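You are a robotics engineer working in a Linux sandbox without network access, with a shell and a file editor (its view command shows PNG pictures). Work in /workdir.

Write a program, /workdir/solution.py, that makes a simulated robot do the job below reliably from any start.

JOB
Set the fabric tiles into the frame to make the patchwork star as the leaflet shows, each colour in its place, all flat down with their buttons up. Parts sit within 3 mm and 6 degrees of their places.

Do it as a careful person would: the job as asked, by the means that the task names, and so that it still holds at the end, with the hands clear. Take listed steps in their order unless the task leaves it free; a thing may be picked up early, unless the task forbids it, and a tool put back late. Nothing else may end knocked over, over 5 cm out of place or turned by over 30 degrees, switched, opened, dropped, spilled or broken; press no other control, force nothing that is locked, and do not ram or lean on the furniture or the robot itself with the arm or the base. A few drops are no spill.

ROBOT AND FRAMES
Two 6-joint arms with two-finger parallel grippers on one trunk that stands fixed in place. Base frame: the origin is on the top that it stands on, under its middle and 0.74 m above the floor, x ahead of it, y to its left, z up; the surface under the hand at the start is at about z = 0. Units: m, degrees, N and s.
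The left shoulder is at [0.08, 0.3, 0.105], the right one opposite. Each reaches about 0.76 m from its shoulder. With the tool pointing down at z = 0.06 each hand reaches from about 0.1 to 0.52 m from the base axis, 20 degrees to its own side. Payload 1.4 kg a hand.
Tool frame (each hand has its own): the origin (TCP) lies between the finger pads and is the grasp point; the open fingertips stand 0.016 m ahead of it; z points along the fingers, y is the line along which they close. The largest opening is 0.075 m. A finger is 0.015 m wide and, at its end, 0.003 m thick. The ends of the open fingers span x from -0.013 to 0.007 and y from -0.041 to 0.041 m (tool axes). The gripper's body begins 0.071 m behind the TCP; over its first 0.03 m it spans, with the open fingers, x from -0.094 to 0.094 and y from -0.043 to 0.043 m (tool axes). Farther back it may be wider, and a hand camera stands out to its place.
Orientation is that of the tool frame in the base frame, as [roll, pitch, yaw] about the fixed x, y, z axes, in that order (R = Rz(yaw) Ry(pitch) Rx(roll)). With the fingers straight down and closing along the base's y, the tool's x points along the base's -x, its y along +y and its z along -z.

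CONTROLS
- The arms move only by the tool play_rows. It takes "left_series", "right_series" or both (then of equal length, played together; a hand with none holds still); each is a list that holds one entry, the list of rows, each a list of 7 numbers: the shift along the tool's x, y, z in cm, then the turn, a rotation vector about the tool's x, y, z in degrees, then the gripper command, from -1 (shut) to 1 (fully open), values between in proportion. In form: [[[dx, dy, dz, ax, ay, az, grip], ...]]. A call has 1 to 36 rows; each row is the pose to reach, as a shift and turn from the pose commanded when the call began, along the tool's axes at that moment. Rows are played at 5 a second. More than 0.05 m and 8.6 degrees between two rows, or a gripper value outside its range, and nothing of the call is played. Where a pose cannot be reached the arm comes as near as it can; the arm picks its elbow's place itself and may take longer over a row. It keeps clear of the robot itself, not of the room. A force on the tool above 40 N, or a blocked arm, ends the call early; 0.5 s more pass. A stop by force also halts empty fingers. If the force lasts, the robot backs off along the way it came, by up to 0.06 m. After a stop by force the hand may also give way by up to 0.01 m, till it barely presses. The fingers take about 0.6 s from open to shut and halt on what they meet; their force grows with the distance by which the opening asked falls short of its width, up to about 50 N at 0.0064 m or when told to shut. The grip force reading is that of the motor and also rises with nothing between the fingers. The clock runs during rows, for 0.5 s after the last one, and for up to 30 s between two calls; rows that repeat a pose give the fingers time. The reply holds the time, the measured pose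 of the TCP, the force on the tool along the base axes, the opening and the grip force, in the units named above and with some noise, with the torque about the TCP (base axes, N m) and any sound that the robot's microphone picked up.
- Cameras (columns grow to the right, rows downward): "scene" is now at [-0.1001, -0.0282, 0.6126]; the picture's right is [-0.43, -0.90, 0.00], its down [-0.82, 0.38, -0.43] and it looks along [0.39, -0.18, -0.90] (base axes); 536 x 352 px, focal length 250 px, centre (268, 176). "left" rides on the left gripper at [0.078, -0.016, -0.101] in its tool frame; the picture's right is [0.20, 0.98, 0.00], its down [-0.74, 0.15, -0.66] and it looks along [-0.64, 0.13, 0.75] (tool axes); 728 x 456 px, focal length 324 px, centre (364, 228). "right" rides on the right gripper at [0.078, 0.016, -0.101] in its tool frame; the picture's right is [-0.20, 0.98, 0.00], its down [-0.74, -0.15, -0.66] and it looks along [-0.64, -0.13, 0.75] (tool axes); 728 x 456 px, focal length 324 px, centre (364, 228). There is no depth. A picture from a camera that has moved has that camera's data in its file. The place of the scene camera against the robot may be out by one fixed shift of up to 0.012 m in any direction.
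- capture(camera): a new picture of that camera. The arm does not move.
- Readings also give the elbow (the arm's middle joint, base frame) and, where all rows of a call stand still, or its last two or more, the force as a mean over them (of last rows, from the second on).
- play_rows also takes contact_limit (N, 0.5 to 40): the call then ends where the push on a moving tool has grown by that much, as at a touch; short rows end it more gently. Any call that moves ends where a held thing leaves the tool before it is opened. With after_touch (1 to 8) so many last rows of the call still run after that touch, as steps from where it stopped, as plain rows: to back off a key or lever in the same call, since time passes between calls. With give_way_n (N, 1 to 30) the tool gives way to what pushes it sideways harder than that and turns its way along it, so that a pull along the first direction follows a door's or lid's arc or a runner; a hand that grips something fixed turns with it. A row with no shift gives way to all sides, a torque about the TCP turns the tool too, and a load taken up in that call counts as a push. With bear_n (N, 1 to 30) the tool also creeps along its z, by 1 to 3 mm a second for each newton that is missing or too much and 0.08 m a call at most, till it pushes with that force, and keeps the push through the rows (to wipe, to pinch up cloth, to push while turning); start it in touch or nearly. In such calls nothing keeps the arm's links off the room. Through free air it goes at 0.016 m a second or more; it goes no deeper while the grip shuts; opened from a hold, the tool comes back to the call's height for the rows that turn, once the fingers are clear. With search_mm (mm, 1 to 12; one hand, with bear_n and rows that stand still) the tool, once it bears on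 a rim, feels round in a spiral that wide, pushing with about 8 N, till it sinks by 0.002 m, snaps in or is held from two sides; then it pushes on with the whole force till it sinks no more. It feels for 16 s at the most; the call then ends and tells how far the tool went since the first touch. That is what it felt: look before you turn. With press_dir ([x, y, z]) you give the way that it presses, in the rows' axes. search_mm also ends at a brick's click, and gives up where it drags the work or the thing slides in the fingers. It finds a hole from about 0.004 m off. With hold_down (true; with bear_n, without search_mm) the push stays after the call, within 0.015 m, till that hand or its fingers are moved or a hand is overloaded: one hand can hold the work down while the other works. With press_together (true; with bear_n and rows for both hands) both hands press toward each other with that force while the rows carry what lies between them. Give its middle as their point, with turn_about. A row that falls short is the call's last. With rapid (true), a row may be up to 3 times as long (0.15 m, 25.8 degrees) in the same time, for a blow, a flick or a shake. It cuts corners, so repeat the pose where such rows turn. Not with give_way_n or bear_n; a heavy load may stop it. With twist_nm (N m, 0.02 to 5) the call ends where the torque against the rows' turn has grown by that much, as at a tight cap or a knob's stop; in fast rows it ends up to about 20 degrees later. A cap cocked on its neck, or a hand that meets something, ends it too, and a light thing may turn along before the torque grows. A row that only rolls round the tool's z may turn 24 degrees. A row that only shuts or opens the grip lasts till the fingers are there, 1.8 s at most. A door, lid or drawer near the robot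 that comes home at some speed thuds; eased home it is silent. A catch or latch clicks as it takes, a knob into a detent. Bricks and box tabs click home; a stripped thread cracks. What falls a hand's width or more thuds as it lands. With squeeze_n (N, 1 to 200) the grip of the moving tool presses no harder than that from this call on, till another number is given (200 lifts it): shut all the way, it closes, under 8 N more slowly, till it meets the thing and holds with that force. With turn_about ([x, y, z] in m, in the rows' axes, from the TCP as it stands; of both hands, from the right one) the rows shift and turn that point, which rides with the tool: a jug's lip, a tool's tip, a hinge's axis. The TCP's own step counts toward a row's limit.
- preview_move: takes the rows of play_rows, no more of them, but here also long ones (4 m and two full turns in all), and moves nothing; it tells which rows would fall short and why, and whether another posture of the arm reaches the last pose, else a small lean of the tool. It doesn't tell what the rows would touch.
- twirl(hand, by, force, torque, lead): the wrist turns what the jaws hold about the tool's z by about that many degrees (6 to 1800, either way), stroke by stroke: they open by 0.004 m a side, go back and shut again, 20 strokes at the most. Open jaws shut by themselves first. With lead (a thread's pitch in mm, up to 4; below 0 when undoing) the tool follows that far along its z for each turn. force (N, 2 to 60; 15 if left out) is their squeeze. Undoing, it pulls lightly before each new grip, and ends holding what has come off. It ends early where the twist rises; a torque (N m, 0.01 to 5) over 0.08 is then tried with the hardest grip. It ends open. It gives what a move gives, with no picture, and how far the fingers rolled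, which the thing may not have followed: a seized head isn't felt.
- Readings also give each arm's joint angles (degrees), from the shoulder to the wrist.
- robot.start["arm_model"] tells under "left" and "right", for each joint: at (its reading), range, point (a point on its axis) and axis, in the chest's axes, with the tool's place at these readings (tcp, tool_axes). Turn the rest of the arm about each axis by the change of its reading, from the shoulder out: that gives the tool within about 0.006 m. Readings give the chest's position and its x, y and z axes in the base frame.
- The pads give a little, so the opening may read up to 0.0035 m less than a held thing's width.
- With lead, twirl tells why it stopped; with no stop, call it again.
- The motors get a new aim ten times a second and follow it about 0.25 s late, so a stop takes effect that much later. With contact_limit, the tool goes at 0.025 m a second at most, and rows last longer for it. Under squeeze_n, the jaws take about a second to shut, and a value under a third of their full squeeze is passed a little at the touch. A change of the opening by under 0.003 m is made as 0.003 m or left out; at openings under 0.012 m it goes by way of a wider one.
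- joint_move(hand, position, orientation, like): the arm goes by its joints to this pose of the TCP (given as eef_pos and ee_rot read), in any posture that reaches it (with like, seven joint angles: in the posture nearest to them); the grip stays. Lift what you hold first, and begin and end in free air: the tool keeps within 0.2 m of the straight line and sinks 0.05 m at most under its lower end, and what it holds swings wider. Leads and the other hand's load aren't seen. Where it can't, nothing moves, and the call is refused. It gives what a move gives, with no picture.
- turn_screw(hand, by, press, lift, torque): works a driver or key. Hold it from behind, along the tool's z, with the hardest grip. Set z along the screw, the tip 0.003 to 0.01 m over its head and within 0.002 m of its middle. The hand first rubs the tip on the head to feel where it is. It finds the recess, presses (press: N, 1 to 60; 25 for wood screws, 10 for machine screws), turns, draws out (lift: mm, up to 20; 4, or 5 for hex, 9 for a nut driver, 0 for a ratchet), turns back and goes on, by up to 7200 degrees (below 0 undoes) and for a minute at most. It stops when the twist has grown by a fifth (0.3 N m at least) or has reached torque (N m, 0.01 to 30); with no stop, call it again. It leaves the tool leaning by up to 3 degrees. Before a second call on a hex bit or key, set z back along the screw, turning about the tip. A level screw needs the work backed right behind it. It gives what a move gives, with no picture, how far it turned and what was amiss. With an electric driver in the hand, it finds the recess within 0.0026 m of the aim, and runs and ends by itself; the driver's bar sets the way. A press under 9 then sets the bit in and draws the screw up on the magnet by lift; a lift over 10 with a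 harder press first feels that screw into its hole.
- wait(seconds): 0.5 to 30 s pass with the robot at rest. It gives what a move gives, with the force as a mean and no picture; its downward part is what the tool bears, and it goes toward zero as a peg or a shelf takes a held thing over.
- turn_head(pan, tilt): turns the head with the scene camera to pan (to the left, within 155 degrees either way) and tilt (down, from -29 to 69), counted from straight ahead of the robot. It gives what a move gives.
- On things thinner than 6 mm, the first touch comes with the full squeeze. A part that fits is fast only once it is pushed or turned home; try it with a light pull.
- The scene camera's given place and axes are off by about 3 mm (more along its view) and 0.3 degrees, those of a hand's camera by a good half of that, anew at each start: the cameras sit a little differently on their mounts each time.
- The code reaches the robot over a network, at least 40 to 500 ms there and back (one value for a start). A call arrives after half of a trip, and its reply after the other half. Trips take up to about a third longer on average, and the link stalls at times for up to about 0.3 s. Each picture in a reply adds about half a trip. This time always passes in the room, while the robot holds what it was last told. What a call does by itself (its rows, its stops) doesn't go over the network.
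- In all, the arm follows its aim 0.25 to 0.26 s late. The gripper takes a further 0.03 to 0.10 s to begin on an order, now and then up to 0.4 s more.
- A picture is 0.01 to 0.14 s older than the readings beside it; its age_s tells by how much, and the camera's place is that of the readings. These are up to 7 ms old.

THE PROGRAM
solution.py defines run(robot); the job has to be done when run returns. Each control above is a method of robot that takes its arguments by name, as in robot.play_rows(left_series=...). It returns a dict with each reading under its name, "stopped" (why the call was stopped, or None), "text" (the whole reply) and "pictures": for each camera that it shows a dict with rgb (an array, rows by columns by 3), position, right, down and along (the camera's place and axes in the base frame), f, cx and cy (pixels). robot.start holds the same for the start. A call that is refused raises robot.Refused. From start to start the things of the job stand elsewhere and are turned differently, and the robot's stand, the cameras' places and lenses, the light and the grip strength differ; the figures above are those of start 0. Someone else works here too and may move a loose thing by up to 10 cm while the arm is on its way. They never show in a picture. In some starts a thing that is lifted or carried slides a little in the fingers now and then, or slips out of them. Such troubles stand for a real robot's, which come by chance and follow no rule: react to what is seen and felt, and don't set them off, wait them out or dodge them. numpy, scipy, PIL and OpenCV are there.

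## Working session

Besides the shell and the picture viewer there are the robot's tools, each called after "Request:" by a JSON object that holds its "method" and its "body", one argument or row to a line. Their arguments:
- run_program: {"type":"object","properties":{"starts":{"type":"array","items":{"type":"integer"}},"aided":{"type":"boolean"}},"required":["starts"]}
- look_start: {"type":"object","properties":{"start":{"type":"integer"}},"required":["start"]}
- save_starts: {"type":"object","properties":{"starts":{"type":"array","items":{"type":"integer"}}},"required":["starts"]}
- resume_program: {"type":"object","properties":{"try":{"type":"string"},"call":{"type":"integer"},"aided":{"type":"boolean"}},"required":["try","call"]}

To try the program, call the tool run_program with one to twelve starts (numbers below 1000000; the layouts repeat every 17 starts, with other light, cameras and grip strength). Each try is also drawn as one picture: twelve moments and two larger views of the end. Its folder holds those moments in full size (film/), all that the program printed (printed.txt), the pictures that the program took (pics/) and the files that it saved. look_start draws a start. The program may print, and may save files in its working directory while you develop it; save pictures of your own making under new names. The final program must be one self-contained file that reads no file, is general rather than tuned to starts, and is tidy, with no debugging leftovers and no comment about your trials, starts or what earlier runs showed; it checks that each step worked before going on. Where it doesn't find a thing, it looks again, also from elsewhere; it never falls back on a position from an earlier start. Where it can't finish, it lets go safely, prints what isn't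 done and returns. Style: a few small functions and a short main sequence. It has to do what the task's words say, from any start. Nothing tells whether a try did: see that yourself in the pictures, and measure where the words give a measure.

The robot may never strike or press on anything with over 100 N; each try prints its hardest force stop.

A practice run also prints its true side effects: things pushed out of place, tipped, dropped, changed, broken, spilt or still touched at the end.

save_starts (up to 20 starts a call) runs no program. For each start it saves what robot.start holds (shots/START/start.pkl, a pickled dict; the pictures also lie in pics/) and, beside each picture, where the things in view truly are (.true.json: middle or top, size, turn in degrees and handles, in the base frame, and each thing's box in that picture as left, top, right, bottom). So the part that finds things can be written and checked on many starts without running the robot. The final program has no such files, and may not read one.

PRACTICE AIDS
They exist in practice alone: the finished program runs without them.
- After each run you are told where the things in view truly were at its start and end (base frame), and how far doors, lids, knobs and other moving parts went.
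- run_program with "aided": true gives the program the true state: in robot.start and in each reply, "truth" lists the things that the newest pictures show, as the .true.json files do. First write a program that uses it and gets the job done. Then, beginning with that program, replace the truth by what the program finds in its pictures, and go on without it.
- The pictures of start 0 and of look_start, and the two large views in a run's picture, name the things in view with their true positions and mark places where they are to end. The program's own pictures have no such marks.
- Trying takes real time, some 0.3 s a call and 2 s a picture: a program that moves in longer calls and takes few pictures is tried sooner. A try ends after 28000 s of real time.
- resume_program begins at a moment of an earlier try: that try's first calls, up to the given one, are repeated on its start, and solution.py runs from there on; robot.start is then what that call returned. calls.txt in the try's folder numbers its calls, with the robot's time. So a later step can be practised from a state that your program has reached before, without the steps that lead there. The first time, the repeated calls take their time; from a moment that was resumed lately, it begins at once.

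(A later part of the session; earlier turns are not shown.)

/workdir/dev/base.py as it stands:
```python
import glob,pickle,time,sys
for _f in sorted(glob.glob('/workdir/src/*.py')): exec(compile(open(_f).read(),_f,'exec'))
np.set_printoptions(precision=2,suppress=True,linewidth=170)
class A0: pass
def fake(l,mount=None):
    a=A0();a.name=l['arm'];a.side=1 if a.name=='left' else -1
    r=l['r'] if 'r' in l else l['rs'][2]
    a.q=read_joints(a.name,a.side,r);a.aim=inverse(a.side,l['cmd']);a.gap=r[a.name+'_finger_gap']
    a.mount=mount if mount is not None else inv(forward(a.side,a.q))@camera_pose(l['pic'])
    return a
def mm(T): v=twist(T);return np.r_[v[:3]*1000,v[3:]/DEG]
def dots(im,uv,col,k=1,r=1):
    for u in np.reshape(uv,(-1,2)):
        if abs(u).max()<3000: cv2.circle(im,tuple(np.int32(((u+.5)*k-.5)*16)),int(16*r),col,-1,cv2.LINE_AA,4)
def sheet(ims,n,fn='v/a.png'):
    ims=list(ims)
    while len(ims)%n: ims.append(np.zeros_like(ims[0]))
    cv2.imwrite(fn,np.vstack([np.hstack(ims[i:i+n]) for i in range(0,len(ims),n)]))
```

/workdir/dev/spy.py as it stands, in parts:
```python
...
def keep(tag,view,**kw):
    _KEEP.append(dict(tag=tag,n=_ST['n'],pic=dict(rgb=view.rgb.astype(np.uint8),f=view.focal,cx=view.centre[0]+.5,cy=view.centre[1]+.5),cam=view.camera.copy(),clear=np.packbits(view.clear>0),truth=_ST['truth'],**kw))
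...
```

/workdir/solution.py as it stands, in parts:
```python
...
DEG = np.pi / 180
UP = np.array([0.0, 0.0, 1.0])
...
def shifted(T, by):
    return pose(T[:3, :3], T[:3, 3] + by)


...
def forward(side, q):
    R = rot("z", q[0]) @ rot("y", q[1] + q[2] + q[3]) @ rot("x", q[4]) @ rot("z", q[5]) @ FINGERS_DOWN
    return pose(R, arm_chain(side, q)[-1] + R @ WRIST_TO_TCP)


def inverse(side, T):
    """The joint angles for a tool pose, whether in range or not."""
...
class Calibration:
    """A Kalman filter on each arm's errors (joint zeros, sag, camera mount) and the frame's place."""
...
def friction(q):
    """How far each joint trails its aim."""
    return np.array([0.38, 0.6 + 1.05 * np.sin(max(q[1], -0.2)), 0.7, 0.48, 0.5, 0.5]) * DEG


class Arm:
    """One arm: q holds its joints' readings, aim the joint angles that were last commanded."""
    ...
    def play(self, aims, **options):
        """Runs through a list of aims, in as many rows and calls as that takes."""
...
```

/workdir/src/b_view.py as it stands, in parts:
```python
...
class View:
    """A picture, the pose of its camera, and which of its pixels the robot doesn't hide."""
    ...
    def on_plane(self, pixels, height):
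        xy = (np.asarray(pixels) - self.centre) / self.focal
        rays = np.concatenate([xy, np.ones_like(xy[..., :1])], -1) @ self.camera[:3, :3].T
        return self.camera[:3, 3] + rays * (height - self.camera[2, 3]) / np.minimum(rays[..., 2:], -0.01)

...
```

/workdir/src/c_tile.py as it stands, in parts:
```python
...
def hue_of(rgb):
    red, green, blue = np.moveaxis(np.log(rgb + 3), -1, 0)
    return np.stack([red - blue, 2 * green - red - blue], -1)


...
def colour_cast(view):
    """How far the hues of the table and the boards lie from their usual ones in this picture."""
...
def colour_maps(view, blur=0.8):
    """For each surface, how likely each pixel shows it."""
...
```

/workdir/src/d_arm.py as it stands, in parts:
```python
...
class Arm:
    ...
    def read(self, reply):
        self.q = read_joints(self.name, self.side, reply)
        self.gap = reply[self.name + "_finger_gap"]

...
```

View /workdir/v/a.png

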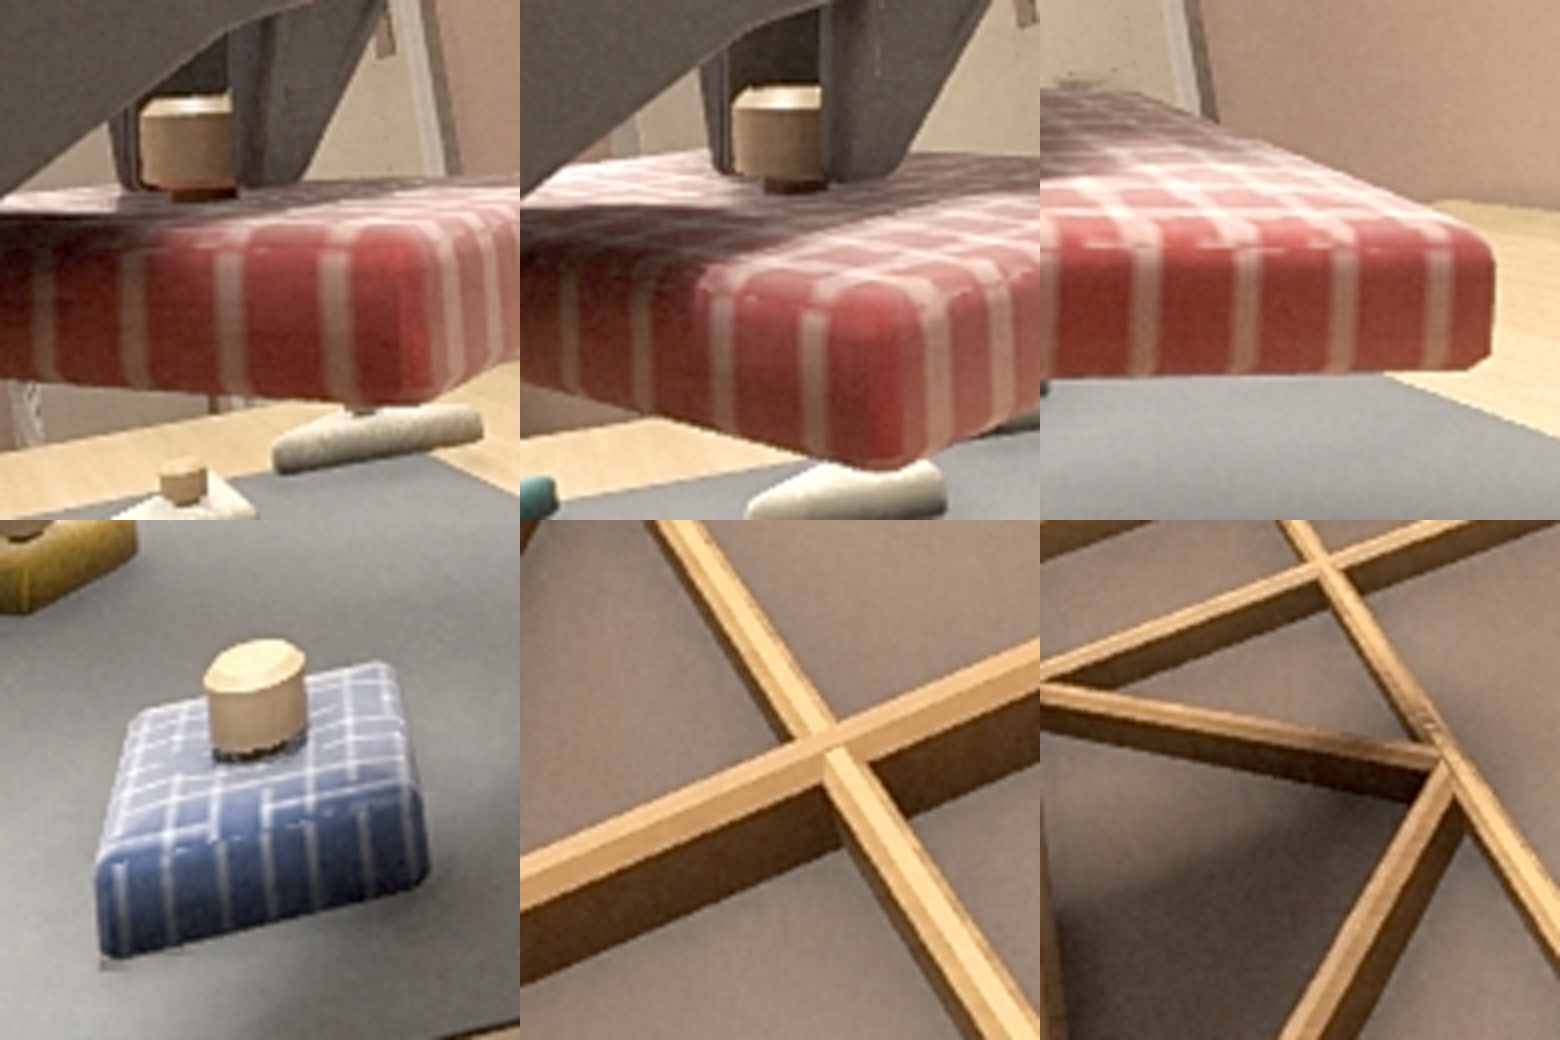

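```bash
cd /workdir
cat > /tmp/a.py <<'E'
exec(open('/workdir/dev/base.py').read())
K=pickle.load(open('runs/009_start4/keep.pkl','rb'))
ims=[]
for n in (14,35,116,125,137,215):
    k=[k for k in K if k['n']==n][0];v=View(k['pic'],k['cam']);v.clear=np.unpackbits(k['clear']).reshape(v.clear.shape).astype(np.float32)
    m=colour_maps(v);print(colour_cast(v))
    im=np.dstack([m['floor'],m['wood'],m[k['col']]])*v.clear[...,None]
    ims+=[k['pic']['rgb'][:390,170:560,::-1],(im[:390,170:560]*255).astype(np.uint8)]
sheet(ims,4)
E
python3 /tmp/a.py
```

```text
[0.06 0.01]
[0.04 0.  ]
[0.04 0.01]
[0.06 0.02]
[0.04 0.01]
[-0.02  0.01]
```

View /workdir/v/a.png

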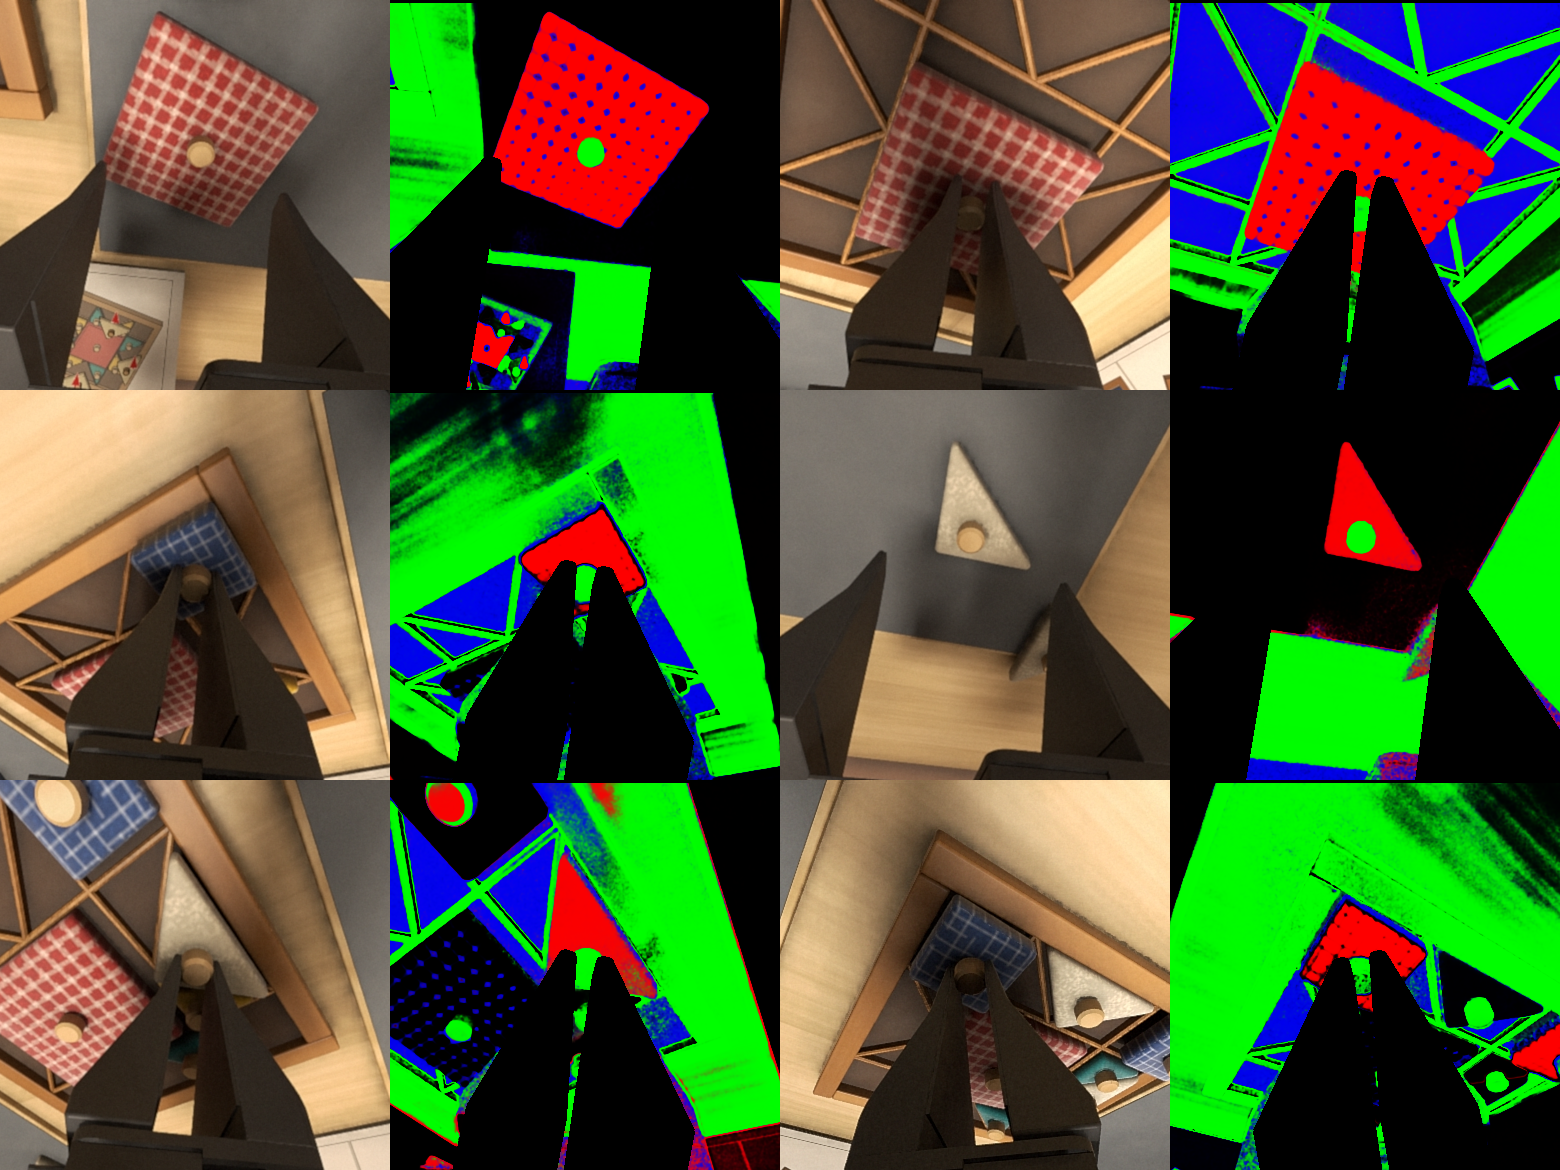

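```bash
cd /workdir && grep -E "settle|down" runs/009_start4/debug.txt | awk -F'[][ ]' '($2>=26&&$2<=37)||($2>=54&&$2<=65)||($2>=238&&$2<=249)||($2>=296&&$2<=307)||($2>=86&&$2<=96)' | cut -c1-130
```

```text
[26 51] settle [ 1.28 -2.02  1.13 -0.65 -0.45  0.13] [ 0.38 -1.44  0.79 -1.06  0.48  0.63]
[27 52] settle [ 1.04 -1.81  1.17 -0.58 -0.4   0.13] [ 0.37 -1.43  0.78 -1.53  0.49  0.64]
[28 53] settle [ 0.78 -1.48  1.24 -0.51 -0.33  0.13] [ 0.37 -1.43  0.77 -1.91  0.47  0.63]
[29 54] settle [ 0.36 -1.25  1.18 -0.33 -0.17  0.12] [ 0.35 -1.26  0.56 -1.99  0.46  0.64]
[30 55] settle [-0.07 -0.74  1.49 -0.25 -0.04  0.13] [ 0.37 -1.28  0.53 -2.08 -0.6   0.63]
[31 56] settle [-1.71  2.53  2.17  0.64  0.15  0.04] [ 0.29 -1.29  0.55 -1.39 -0.33  0.62]
[32 58] settle [-0.72  1.87  1.81  0.61  0.04 -0.26] [ 0.28 -1.13  0.37  1.01 -0.26  0.33]
[33 59] settle [ 2.27 -1.73  1.24 -0.23 -0.65 -0.25] [ 0.3  -1.16  0.38  0.37  0.57  0.33]
[36 62] down [ 1.59  1.42 12.35  0.26  0.08  0.27] [1.1, -1.0, 5.0]
[37 64] down [ 1.61  0.65 10.65 -0.04  0.15  0.26] [3.9, -4.6, 10.2]
[54 91] settle [-0.54 -0.86  2.24 -0.3  -0.39 -0.18] [-0.44 -1.88  1.1  -0.79  0.45  0.42]
[55 92] settle [ 0.29 -0.76  3.03 -0.25 -0.53 -0.17] [-0.41 -1.82  0.8  -0.63 -0.67  0.41]
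[56 93] settle [ 0.2  -0.7   2.62 -0.22 -0.46 -0.16] [-0.4  -1.76  0.8  -0.62 -0.69  0.41]
[57 95] settle [ 0.28 -0.73  2.74 -0.23 -0.49 -0.17] [-0.41 -1.77  0.79 -0.77 -0.85  0.4 ]
[58 96] settle [-0.12  1.36  3.53  0.37 -0.47 -0.18] [-0.41 -1.76  0.61 -0.39 -0.55  0.4 ]
[59 97] settle [-0.03 -1.48  3.72 -0.52 -0.33 -0.13] [-0.37 -1.78  0.61  0.49  0.27  0.4 ]
[60 98] settle [ 1.52 -2.33  3.05 -0.65 -0.7  -0.14] [-0.39 -1.75  0.62  0.09 -0.62  0.41]
[61 100] settle [ 1.41 -2.03  3.14 -0.6  -0.66 -0.13] [-0.37 -1.74  0.6  -0.82 -0.6   0.4 ]
[64 103] down [-1.84 -1.09 10.26 -0.5   0.54  0.12] [8.0, -5.4, 0.9]
[65 105] down [-1.64 -0.91  7.44 -0.3   0.37  0.12] [3.1, -0.4, 6.6]
[86 138] settle [-0.09 -1.29 -0.19 -0.26 -0.03  0.1 ] [-0.4   1.14  0.79 -0.71  0.29  0.65]
[87 140] settle [ 0.25 -0.5   0.9  -0.16 -0.23 -0.2 ] [-0.4   0.99  0.72 -0.74 -0.56  0.35]
[88 141] settle [-1.07  0.51  1.21  0.09  0.12 -0.21] [-0.39  1.05  0.65 -0.42 -0.67  0.35]
[89 142] settle [ 0.91  0.51  1.29  0.22 -0.41 -0.24] [-0.41  1.05  0.51  0.42 -0.36  0.36]
[90 143] settle [ 0.69  0.81  1.53  0.29 -0.38 -0.25] [-0.41  1.02  0.5  -0.44  0.73  0.36]
[91 144] settle [-0.06 -0.7   1.65 -0.19 -0.08 -0.2 ] [-0.4   1.05  0.49 -0.49  0.44  0.35]
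[92 145] settle [-0.49 -0.35  2.65 -0.11  0.02 -0.27] [-0.4   1.04  0.3  -0.26 -0.65  0.29]
[93 146] settle [ 0.06 -0.03  2.84  0.02 -0.16 -0.08] [-0.39  0.99  0.31 -0.29 -0.68 -0.51]
[95 148] down [-0.64 -0.05  9.28  0.    0.14  0.04] [0.6, 1.5, 2.5]
[96 150] down [-0.68 -0.59  2.62  0.05  0.11 -0.03] [0.4, 0.4, 3.1]
[238 371] settle [ 0.09  0.5   4.69  0.51 -0.52  0.01] [-0.37 -2.21  1.14 -0.79 -0.61  0.5 ]
[239 373] settle [ 0.09  0.5   4.69  0.51 -0.52  0.01] [-0.37 -2.21  1.14 -0.79 -0.61  0.5 ]
[240 374] settle [ 0.09  0.5   4.69  0.51 -0.52  0.01] [-0.37 -2.21  1.14 -0.79 -0.61  0.5 ]
[241 375] settle [ 0.09  0.5   4.69  0.51 -0.52  0.01] [-0.37 -2.21  1.14 -0.79 -0.61  0.5 ]
[242 376] settle [ 0.09  0.5   4.69  0.51 -0.52  0.01] [-0.37 -2.21  1.14 -0.79 -0.61  0.5 ]
[243 378] settle [ 0.09  0.5   4.69  0.51 -0.52  0.01] [-0.37 -2.21  1.14 -0.79 -0.61  0.5 ]
[244 379] settle [ 0.09  0.5   4.69  0.51 -0.52  0.01] [-0.37 -2.21  1.14 -0.79 -0.61  0.5 ]
[245 380] settle [ 0.09  0.5   4.69  0.51 -0.52  0.01] [-0.37 -2.21  1.14 -0.79 -0.61  0.5 ]
[248 384] down [ 0.33 -0.4  11.3  -0.66  0.05 -0.01] [9.5, 7.1, 1.5]
[249 385] down [ 1.41 -0.42  5.63 -0.65 -0.25 -0.02] [8.5, 8.3, 0.9]
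[296 458] settle [ 0.86  0.58  3.79  0.44 -0.53  0.26] [-0.37 -1.96  0.78 -0.64 -0.59 -0.33]
[297 459] settle [ 0.78  0.71  3.79  0.44 -0.54  0.05] [-0.37 -1.96  0.78 -0.64 -0.59  0.55]
[298 460] settle [ 0.78  0.71  3.79  0.44 -0.54  0.05] [-0.37 -1.96  0.78 -0.64 -0.59  0.55]
[299 462] settle [ 0.78  0.71  3.79  0.44 -0.54  0.05] [-0.37 -1.96  0.78 -0.64 -0.59  0.55]
[300 463] settle [ 0.78  0.71  3.79  0.44 -0.54  0.05] [-0.37 -1.96  0.78 -0.64 -0.59  0.55]
[301 464] settle [ 0.78  0.71  3.79  0.44 -0.54  0.05] [-0.37 -1.96  0.78 -0.64 -0.59  0.55]
[302 466] settle [ 0.78  0.71  3.79  0.44 -0.54  0.05] [-0.37 -1.96  0.78 -0.64 -0.59  0.55]
[303 467] settle [ 0.78  0.71  3.79  0.44 -0.54  0.05] [-0.37 -1.96  0.78 -0.64 -0.59  0.55]
[306 470] down [ 1.02 -0.95 10.03 -0.53 -0.37  0.03] [8.3, 6.6, 1.4]
[307 472] down [ 0.9  -1.18  8.78 -0.17 -0.14  0.05] [7.9, 6.4, 2.8]
```

```bash
cd /workdir && awk '/settle/{if(!p)print; p=1; next}{p=0}' runs/009_start4/debug.txt | cut -c1-130; for r in 005 006 007; do echo "--- $r"; sed -n '/^def run/,$p' runs/${r}_start4/solution.py | head -32 | cut -c1-170; done
```

```text
[15 35] settle [ 1.56  0.19  2.98  0.09 -0.66 -0.27] [-0.44 -1.53  0.52 -0.51 -0.35  0.3 ]
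[26 51] settle [ 1.28 -2.02  1.13 -0.65 -0.45  0.13] [ 0.38 -1.44  0.79 -1.06  0.48  0.63]
[45 75] settle [ 0.08  0.03 -0.08  0.02 -0.06 -0.16] [ 0.36  0.74  0.77 -0.57 -0.47 -0.64]
[54 91] settle [-0.54 -0.86  2.24 -0.3  -0.39 -0.18] [-0.44 -1.88  1.1  -0.79  0.45  0.42]
[75 120] settle [ 1.   -0.69  0.14  0.09  0.01  0.12] [ 0.19  0.81  0.44 -0.45 -0.41 -0.19]
[86 138] settle [-0.09 -1.29 -0.19 -0.26 -0.03  0.1 ] [-0.4   1.14  0.79 -0.71  0.29  0.65]
[104 161] settle [ 0.99 -1.29  1.43 -0.04 -0.19  0.16] [ 0.17  0.91  0.28 -0.3  -0.45 -0.2 ]
[114 176] settle [ 1.23 -0.74 -0.35  0.11  0.    0.03] [-0.35  1.27  0.3  -0.37 -0.44  0.51]
[126 192] settle [ 1.35 -0.84  2.18  0.1  -0.3   0.01] [-0.55  1.03  0.35 -0.32 -0.44 -0.33]
[136 208] settle [ 0.26  0.09  2.41  0.04 -0.21 -0.17] [ 0.35  0.85  0.41 -0.14 -0.35  0.38]
[147 222] settle [ 0.67 -1.18  0.97 -0.07 -0.14 -0.05] [ 0.17  0.55  0.39 -0.4   0.47  0.58]
[157 241] settle [ 0.65 -2.27  2.21 -0.39 -0.32  0.11] [-0.54  0.77  0.39 -0.49  0.39 -0.24]
[179 281] settle [ 1.74  0.87  4.11  0.21 -0.93  0.41] [ 0.47  0.95  1.06 -1.02  0.39 -0.47]
[192 302] settle [ 0.51  0.39  0.87  0.08 -0.17 -0.06] [-0.37  1.08  0.56 -0.44  0.4   0.43]
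[204 319] settle [ 2.85 -0.04  0.74 -0.03 -0.41 -0.16] [ 0.32  1.2   0.21 -0.57  0.4   0.29]
[214 333] settle [ 0.41  0.18 -1.17  0.19  0.13  0.05] [-0.45  0.96  0.85 -0.78  0.65  0.69]
[225 350] settle [ 1.55 -1.42  1.31 -0.02 -0.28 -0.25] [ 0.18  1.02  0.23 -0.37  0.48  0.46]
[238 371] settle [ 0.09  0.5   4.69  0.51 -0.52  0.01] [-0.37 -2.21  1.14 -0.79 -0.61  0.5 ]
[257 400] settle [ 1.82 -0.25  0.75 -0.06 -0.27  0.08] [ 0.29  0.75  0.41 -0.53  0.43 -0.41]
[267 415] settle [ 2.11  2.18 -3.48  0.39 -0.37 -0.11] [-0.31  1.48  1.01 -1.56 -0.51  0.38]
[286 442] settle [ 1.94  0.1   1.16 -0.24 -0.07 -0.22] [ 0.58  0.82  0.32 -0.34  0.42  0.08]
[296 458] settle [ 0.86  0.58  3.79  0.44 -0.53  0.26] [-0.37 -1.96  0.78 -0.64 -0.59 -0.33]
--- 005
def run(robot):
    log=[]
    a=Arm(robot,'left')
    for q0 in ([0,35,-10,-25,0,0],[10,-10,40,-30,0,60]):
        q0=np.radians(q0)
        a.move(fk(1,q0-.05)); a.move(fk(1,q0),hold=2)
        seq=np.r_[np.arange(0,1.5,.1),np.arange(1.5,-2.5,-.15)]
        for d in seq:
            a.play([fk(1,q0+np.radians(d))])
            log.append(np.r_[d,np.degrees(ik(1,a.read)-q0),a.r['left_wrist_force'],a.r['clock']])
    pickle.dump(log,open('log.pkl','wb'))
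--- 006
def run(robot):
    log=[]
    a=Arm(robot,'left')
    b=np.radians([.33,1.1,.7,.45,.5,.5])
    def rec(tag,q0,d): log.append((tag,q0,d,a.cmd,a.r))
    for q0 in ([-20,40,-28,-12,0,0],[10,0,20,-20,0,60]):
        q0=np.radians(q0);print(fk(1,q0)[:3,3])
        a.move(fk(1,q0-.05)); a.move(fk(1,q0),hold=2)
        for d in np.arange(0,1.6,.1):
            q=q0+np.radians(d)
            a.play([fk(1,q-b*1.5-np.radians(.7))]*2+[fk(1,q+b)]*2);rec('wig',q0,d)
        for d in np.r_[np.arange(1.5,-3,-.2)]:
            a.play([fk(1,q0+np.radians(d))]);rec('ramp',q0,d)
        for d in np.r_[np.arange(-3,1.5,.5)]:
            a.play([fk(1,q0+np.radians(d)+b)]*2);rec('step',q0,d)
    pickle.dump(log,open('log.pkl','wb'))
--- 007
def run(robot):
    log=[]
    a=Arm(robot,'left')
    b=np.radians([.33,1.1,.7,.45,.5,.5])
    def rec(tag,q0,d): log.append((tag,q0,d,a.cmd,a.r))
    for q0 in ([-20,40,-28,-12,0,0],[10,0,20,-20,0,60]):
        q0=np.radians(q0);print(fk(1,q0)[:3,3])
        a.move(fk(1,q0-.05)); a.move(fk(1,q0),hold=2)
        for d in np.arange(0,1.6,.1):
            q=q0+np.radians(d)
            a.play([fk(1,q-b*1.5-np.radians(.7))]*2+[fk(1,q-b*.5)]+[fk(1,q+b)]*2);rec('wig',q0,d)
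        for d in np.r_[np.arange(1.5,-3,-.2)]:
            a.play([fk(1,q0+np.radians(d))]);rec('ramp',q0,d)
        for d in np.r_[np.arange(-3,1.5,.5)]:
            a.play([fk(1,q0+np.radians(d)+b)]*2);rec('step',q0,d)
    pickle.dump(log,open('log.pkl','wb'))
```

```bash
cd /workdir && cat > dev/e6.py <<'E'
def run(robot):
    import pickle
    cal=Calibration();arms=[Arm(robot,n,cal) for n in ('left','right')];log=[];rng=np.random.default_rng(1)
    for a,q0 in ((arms[0],[-10,42,-22,-20,0,0]),(arms[1],[10,8,25,-33,0,60])):
        q0=np.array(q0)*DEG;a.play([q0]);f=friction(q0)
        for mode in ('d12','d24','s24','ramp','vert','vertfast'):
            for k in range(7):
                q=q0+rng.normal(0,.25,6)*DEG
                a.play([q+f*rng.choice([-2,2],6)]*2) if mode[0] in 'ds' else None
                if mode[0]=='d': n=int(mode[1:]);A=[q+f*2.5*(1-i/n)*(-1)**i for i in range(n+1)]
                elif mode=='s24': A=[q+f*2.2*(1-i/24)*(-1)**(i//2) for i in range(25)]
                elif mode=='ramp': A=[q-f-1.2*DEG]*2+[q+f-s*DEG for s in (1.2,.9,.6,.3,0,0)]
                else:
                    T=forward(a.side,q);hs=(.02,.02,.016,.012,.008,.004,0,0) if mode=='vert' else (.02,.02,.01,0,0)
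                    A=[inverse(a.side,shifted(T,h*UP))+np.array([1,0,0,0,1,1])*h*100*DEG for h in hs]
                a.play(A);q1=a.q;a.play([a.aim]*2)
                log.append((a.side,mode,q,q1,a.q))
    pickle.dump(log,open('log.pkl','wb'))
E
cat src/*.py dev/e6.py dev/spy.py > solution.py
cat > /tmp/a.py <<'E'
exec(open('/workdir/dev/base.py').read())
for fn in sorted(glob.glob('runs/%s_*/log.pkl'%sys.argv[1])):
    L=pickle.load(open(fn,'rb'));print(fn)
    for s in (1,-1):
        for m in dict.fromkeys(l[1] for l in L):
            X=[l for l in L if l[0]==s and l[1]==m]
            E=np.array([(forward(s,l[4])-forward(s,l[2]))[:3,3] for l in X])*1000;Q=np.array([l[4]-l[2] for l in X])/DEG
            D=np.array([(forward(s,l[4])-forward(s,l[3]))[:3,3] for l in X])*1000
            print(s,m.ljust(8),'bias',E.mean(0).round(1),'sd',E.std(0),'qsd',Q.std(0),'drift %.2f'%abs(D).max())
E
```

```text
(no output)
```

Request:
{"method": "run_program", "body": {
  "starts": [4,38],
  "aided": true
}}

```text
start 4: the program crashed; ended at 102 s after 41 calls; force stops 1, the hardest at 40 N; side effects: star heart0 is still touched; picture: runs/011_start4/film.png
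truly, at the start (base frame, m): patchwork frame middle [0.319, 0.005, 0.009], turned -85.0 degrees; large square tile middle [0.415, 0.198, 0.02], turned 162.0 degrees; large triangle tile middle [0.499, 0.414, 0.02], turned -139.0 degrees; small triangle tile middle [0.317, 0.394, 0.02], turned -83.0 degrees; small triangle tile middle [0.266, 0.317, 0.02], turned 54.0 degrees; small square tile middle [0.325, 0.185, 0.02], turned -88.0 degrees; large triangle tile middle [0.409, 0.363, 0.02], turned 91.0 degrees; small triangle tile middle [0.224, 0.168, 0.02], turned -107.0 degrees; small square tile middle [0.191, 0.252, 0.017], turned 71.0 degrees; large triangle tile middle [0.481, -0.207, 0.02], turned -170.0 degrees; small triangle tile middle [0.156, -0.312, 0.012], turned -121.0 degrees; small square tile middle [0.383, -0.246, 0.02], turned -117.0 degrees; large triangle tile middle [0.358, -0.397, 0.02], turned 20.0 degrees; small triangle tile middle [0.296, -0.321, 0.02], turned -164.0 degrees; small triangle tile middle [0.143, -0.206, 0.012], turned 162.0 degrees; small square tile middle [0.282, -0.434, 0.02], turned 177.0 degrees
truly, at the end (base frame, m): patchwork frame middle [0.319, 0.005, 0.009], turned -85.0 degrees; large square tile middle [0.465, 0.257, 0.02], turned 160.0 degrees; large triangle tile middle [0.499, 0.414, 0.02], turned -139.0 degrees; small triangle tile middle [0.317, 0.394, 0.02], turned -83.0 degrees; small triangle tile middle [0.265, 0.317, 0.02], turned 54.0 degrees; small square tile middle [0.325, 0.185, 0.02], turned -88.0 degrees; large triangle tile middle [0.409, 0.364, 0.02], turned 91.0 degrees; small triangle tile middle [0.224, 0.168, 0.02], turned -106.0 degrees; small square tile middle [0.191, 0.252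, 0.017], turned 71.0 degrees; large triangle tile middle [0.481, -0.207, 0.02], turned -170.0 degrees; small triangle tile middle [0.156, -0.312, 0.012], turned -121.0 degrees; small square tile middle [0.383, -0.246, 0.02], turned -117.0 degrees; large triangle tile middle [0.358, -0.397, 0.02], turned 20.0 degrees; small triangle tile middle [0.296, -0.321, 0.02], turned -164.0 degrees; small triangle tile middle [0.143, -0.206, 0.012], turned 162.0 degrees; small square tile middle [0.282, -0.434, 0.02], turned 177.0 degrees
Traceback (most recent call last):
  File "solution.py", line 685, in run
    try: _run(Spy(robot))
         ~~~~^^^^^^^^^^^^
  File "solution.py", line 661, in run
    a.play(A);q1=a.q;a.play([a.aim]*2)
    ~~~~~~^^^
  File "solution.py", line 596, in play
    raise Trouble(reply["stopped"])
<run_path>.Trouble: stopped in row 4 (left hand): the force on the tool passed its limit at 40 N (the readings are from after the stop); the commanded pose is now the measured one

start 38: the program ran to its end; ended at 512 s after 214 calls; force stops 0; side effects: none; picture: runs/011_start38/film.png
truly, at the start (base frame, m): patchwork frame middle [0.319, 0.005, 0.009], turned -85.0 degrees; large square tile middle [0.415, 0.198, 0.02], turned 162.0 degrees; large triangle tile middle [0.499, 0.414, 0.02], turned -139.0 degrees; small triangle tile middle [0.317, 0.394, 0.02], turned -83.0 degrees; small triangle tile middle [0.266, 0.317, 0.02], turned 54.0 degrees; small square tile middle [0.325, 0.185, 0.02], turned -88.0 degrees; large triangle tile middle [0.409, 0.363, 0.02], turned 91.0 degrees; small triangle tile middle [0.224, 0.168, 0.02], turned -107.0 degrees; small square tile middle [0.191, 0.252, 0.017], turned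 71.0 degrees; large triangle tile middle [0.481, -0.207, 0.02], turned -170.0 degrees; small triangle tile middle [0.156, -0.312, 0.012], turned -121.0 degrees; small square tile middle [0.383, -0.246, 0.02], turned -117.0 degrees; large triangle tile middle [0.358, -0.397, 0.02], turned 20.0 degrees; small triangle tile middle [0.296, -0.321, 0.02], turned -164.0 degrees; small triangle tile middle [0.143, -0.206, 0.012], turned 162.0 degrees; small square tile middle [0.282, -0.434, 0.02], turned 177.0 degrees
truly, at the end (base frame, m): patchwork frame middle [0.319, 0.005, 0.009], turned -85.0 degrees; large square tile middle [0.394, 0.202, 0.02], turned 164.0 degrees; large triangle tile middle [0.499, 0.414, 0.02], turned -139.0 degrees; small triangle tile middle [0.317, 0.394, 0.02], turned -83.0 degrees; small triangle tile middle [0.265, 0.317, 0.02], turned 54.0 degrees; small square tile middle [0.32, 0.186, 0.02], turned -93.0 degrees; large triangle tile middle [0.409, 0.363, 0.02], turned 91.0 degrees; small triangle tile middle [0.224, 0.168, 0.02], turned -107.0 degrees; small triangle tile middle [0.195, 0.367, 0.018], turned -84.0 degrees; small square tile middle [0.19, 0.252, 0.017], turned 72.0 degrees; large triangle tile middle [0.481, -0.207, 0.02], turned -170.0 degrees; small triangle tile middle [0.156, -0.312, 0.012], turned -121.0 degrees; small square tile middle [0.383, -0.246, 0.02], turned -117.0 degrees; large triangle tile middle [0.358, -0.397, 0.02], turned 20.0 degrees; small triangle tile middle [0.296, -0.321, 0.02], turned -164.0 degrees; small triangle tile middle [0.143, -0.206, 0.012], turned 162.0 degrees
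```

```bash
cd /workdir && python3 /tmp/a.py 011
```

```text
runs/011_start38/log.pkl
1 d12      bias [ 1.6 -0.7  4.2] sd [1.91 0.89 1.18] qsd [0.07 0.15 0.18 0.32 0.19 0.08] drift 0.11
1 d24      bias [ 2.4 -1.7  3.7] sd [1.19 0.65 1.41] qsd [0.05 0.23 0.37 0.21 0.17 0.06] drift 0.41
1 s24      bias [ 1.5 -1.   2.2] sd [1.48 0.77 3.35] qsd [0.04 0.45 0.19 0.18 0.16 0.05] drift 0.00
1 ramp     bias [-1.9  0.3 -1.2] sd [0.58 1.07 0.98] qsd [0.13 0.21 0.11 0.17 0.09 0.08] drift 1.69
1 vert     bias [1.3 4.  3.1] sd [0.54 0.6  1.94] qsd [0.09 0.25 0.22 0.19 0.1  0.1 ] drift 2.29
1 vertfast bias [1.  3.2 3.4] sd [0.51 0.84 1.32] qsd [0.14 0.18 0.25 0.17 0.12 0.15] drift 0.45
-1 d12      bias [-0.7 -0.1 -0.4] sd [0.47 0.42 0.9 ] qsd [0.09 0.13 0.11 0.12 0.04 0.12] drift 0.11
-1 d24      bias [-1.1 -0.  -1. ] sd [0.44 0.32 0.42] qsd [0.07 0.06 0.08 0.04 0.05 0.11] drift 0.06
-1 s24      bias [-1.2 -0.3 -1.4] sd [0.83 0.4  1.05] qsd [0.05 0.16 0.19 0.09 0.05 0.06] drift 0.00
-1 ramp     bias [-1.3  0.  -0. ] sd [0.66 0.36 0.26] qsd [0.09 0.09 0.11 0.16 0.09 0.15] drift 0.48
-1 vert     bias [1.8 3.8 3.7] sd [0.59 0.65 1.42] qsd [0.12 0.28 0.13 0.16 0.09 0.14] drift 0.29
-1 vertfast bias [1.  4.2 4.3] sd [0.61 0.42 0.43] qsd [0.12 0.14 0.14 0.22 0.12 0.12] drift 0.87
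```

```bash
cd /workdir
cat > /tmp/a.py <<'E'
exec(open('/workdir/dev/base.py').read())
D=pickle.load(open('dev/D.pkl','rb'));print(len(D),{k:type(v).__name__ for k,v in D[10].items()})
S=pickle.load(open('dev/S.pkl','rb'));print(len(S),{k:type(v).__name__ for k,v in S[10].items()});del S
ims=[]
for st in (3,7,8,14,21,29):
  for arm in ('left',None):
    H=np.zeros((256,260))
    for d in [d for d in D if d['st']==st and d['arm']==arm][:14]:
        v=View(d['pic'],d['cam']);rgb=cv2.GaussianBlur(v.rgb,(0,0),1)[::2,::2]
        P=v.on_plane(np.mgrid[0:v.rgb.shape[1]:2,0:v.rgb.shape[0]:2].T,0);ok=(abs(P[...,0]-.3)<.22)&(abs(P[...,1]-d['frame']['centre'][1])<.55)
        h=hue_of(rgb[ok]);g=rgb[ok][:,1];k=h[:,1]>-.0
        H+=np.histogram2d(g[k],h[k,0],bins=(256,260),range=((0,256),(-.1,1.2)))[0]
    im=cv2.applyColorMap((np.log1p(H)/np.log1p(H.max())*255).astype(np.uint8),cv2.COLORMAP_INFERNO)
    im[:,20::40]//=2;im[:,20::40]+=60;im[::50]//=2;im[::50]+=60;cv2.putText(im,'%s %s'%(st,arm),(150,250),0,.5,(255,255,255));ims.append(im)
sheet(ims,6)
E
python3 /tmp/a.py
```

```text
290 {'kind': 'str', 'arm': 'str', 'cmd': 'ndarray', 'r': 'dict', 'pic': 'dict', 'truth': 'list', 'target': 'dict', 'frame': 'dict', 's': 'int', 'things': 'list', 'F': 'ndarray', 'cam': 'ndarray', 'tool': 'ndarray', 'gap': 'float'}
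200 {'kind': 'str', 'arm': 'str', 'cmd': 'ndarray', 'r': 'dict', 'pic': 'dict', 'truth': 'list', 'target': 'dict', 'frame': 'dict', 's': 'int', 'things': 'list', 'F': 'ndarray', 'cam': 'ndarray', 'tool': 'ndarray', 'gap': 'float', 'col': 'str', 'T0': 'ndarray', 'T': 'ndarray', 'share': 'float'}Traceback (most recent call last):
  File "/tmp/a.py", line 8, in <module>
    for d in [d for d in D if d['st']==st and d['arm']==arm][:14]:
                              ~^^^^^^
KeyError: 'st'
```

View /workdir/v/a.png

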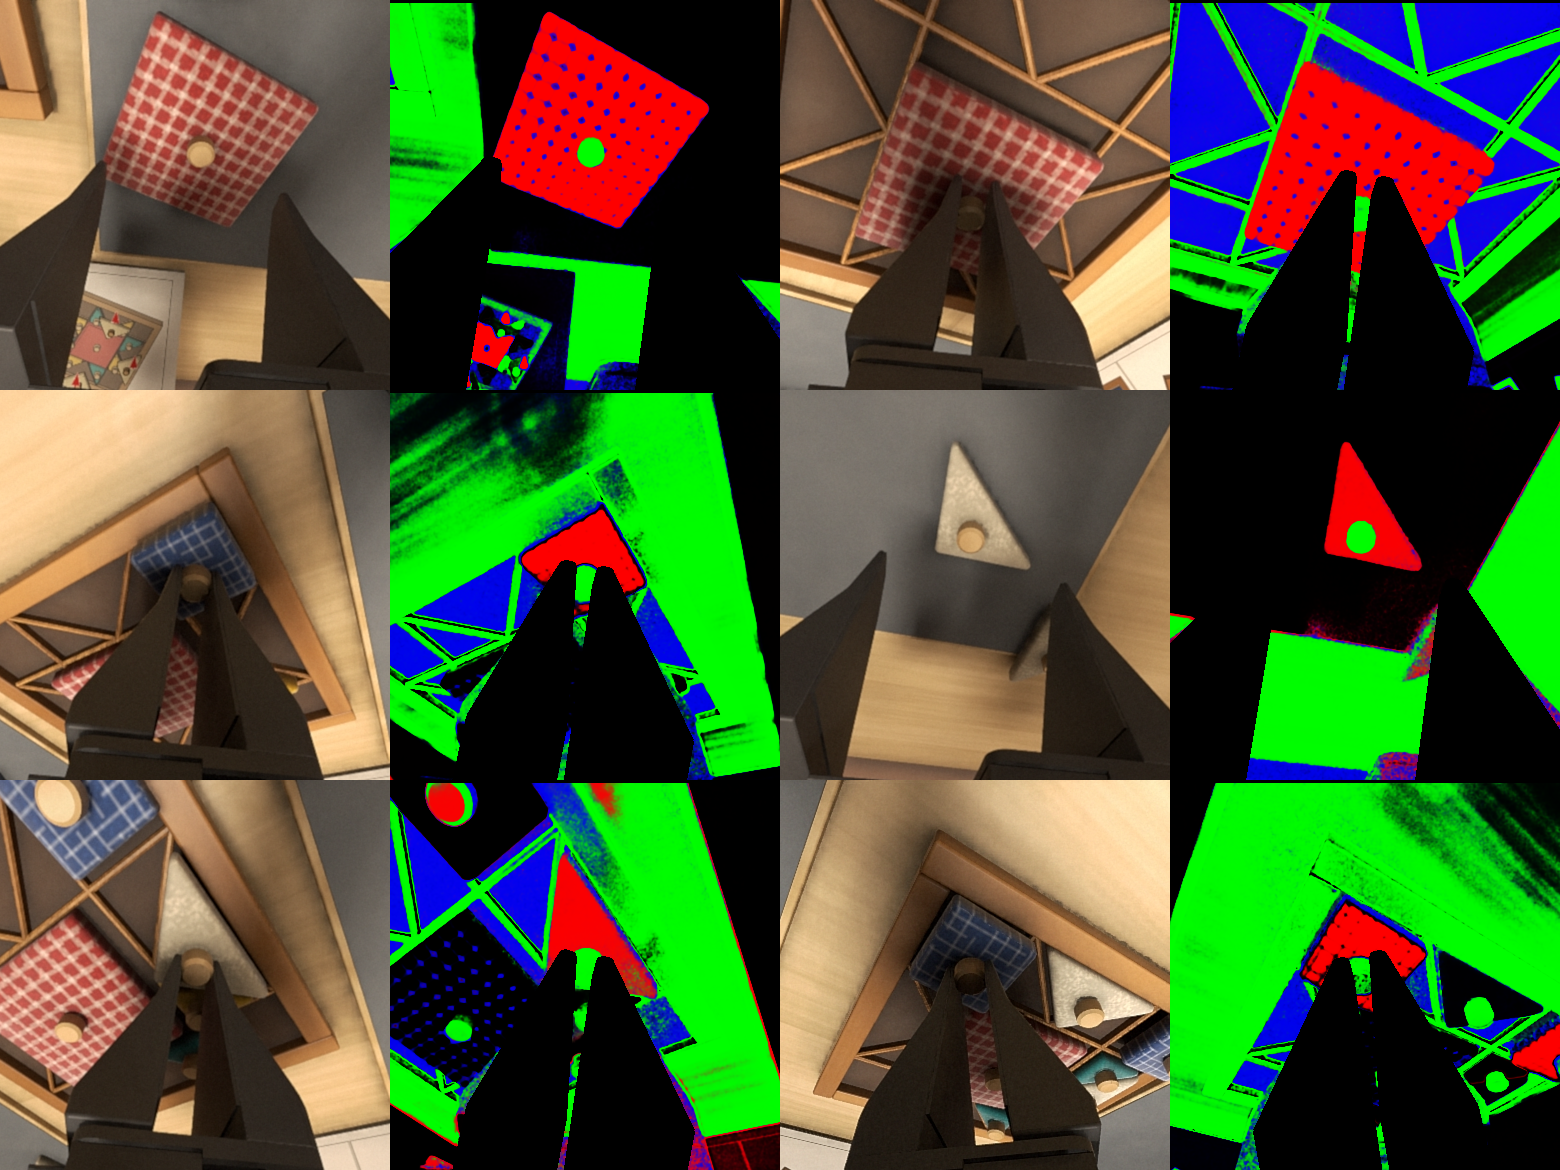

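```bash
cd /workdir && rm v/a.png; sed -i "s/d\['st'\]/d['s']/" /tmp/a.py && python3 /tmp/a.py >/dev/null
```

```text
(no output)
```

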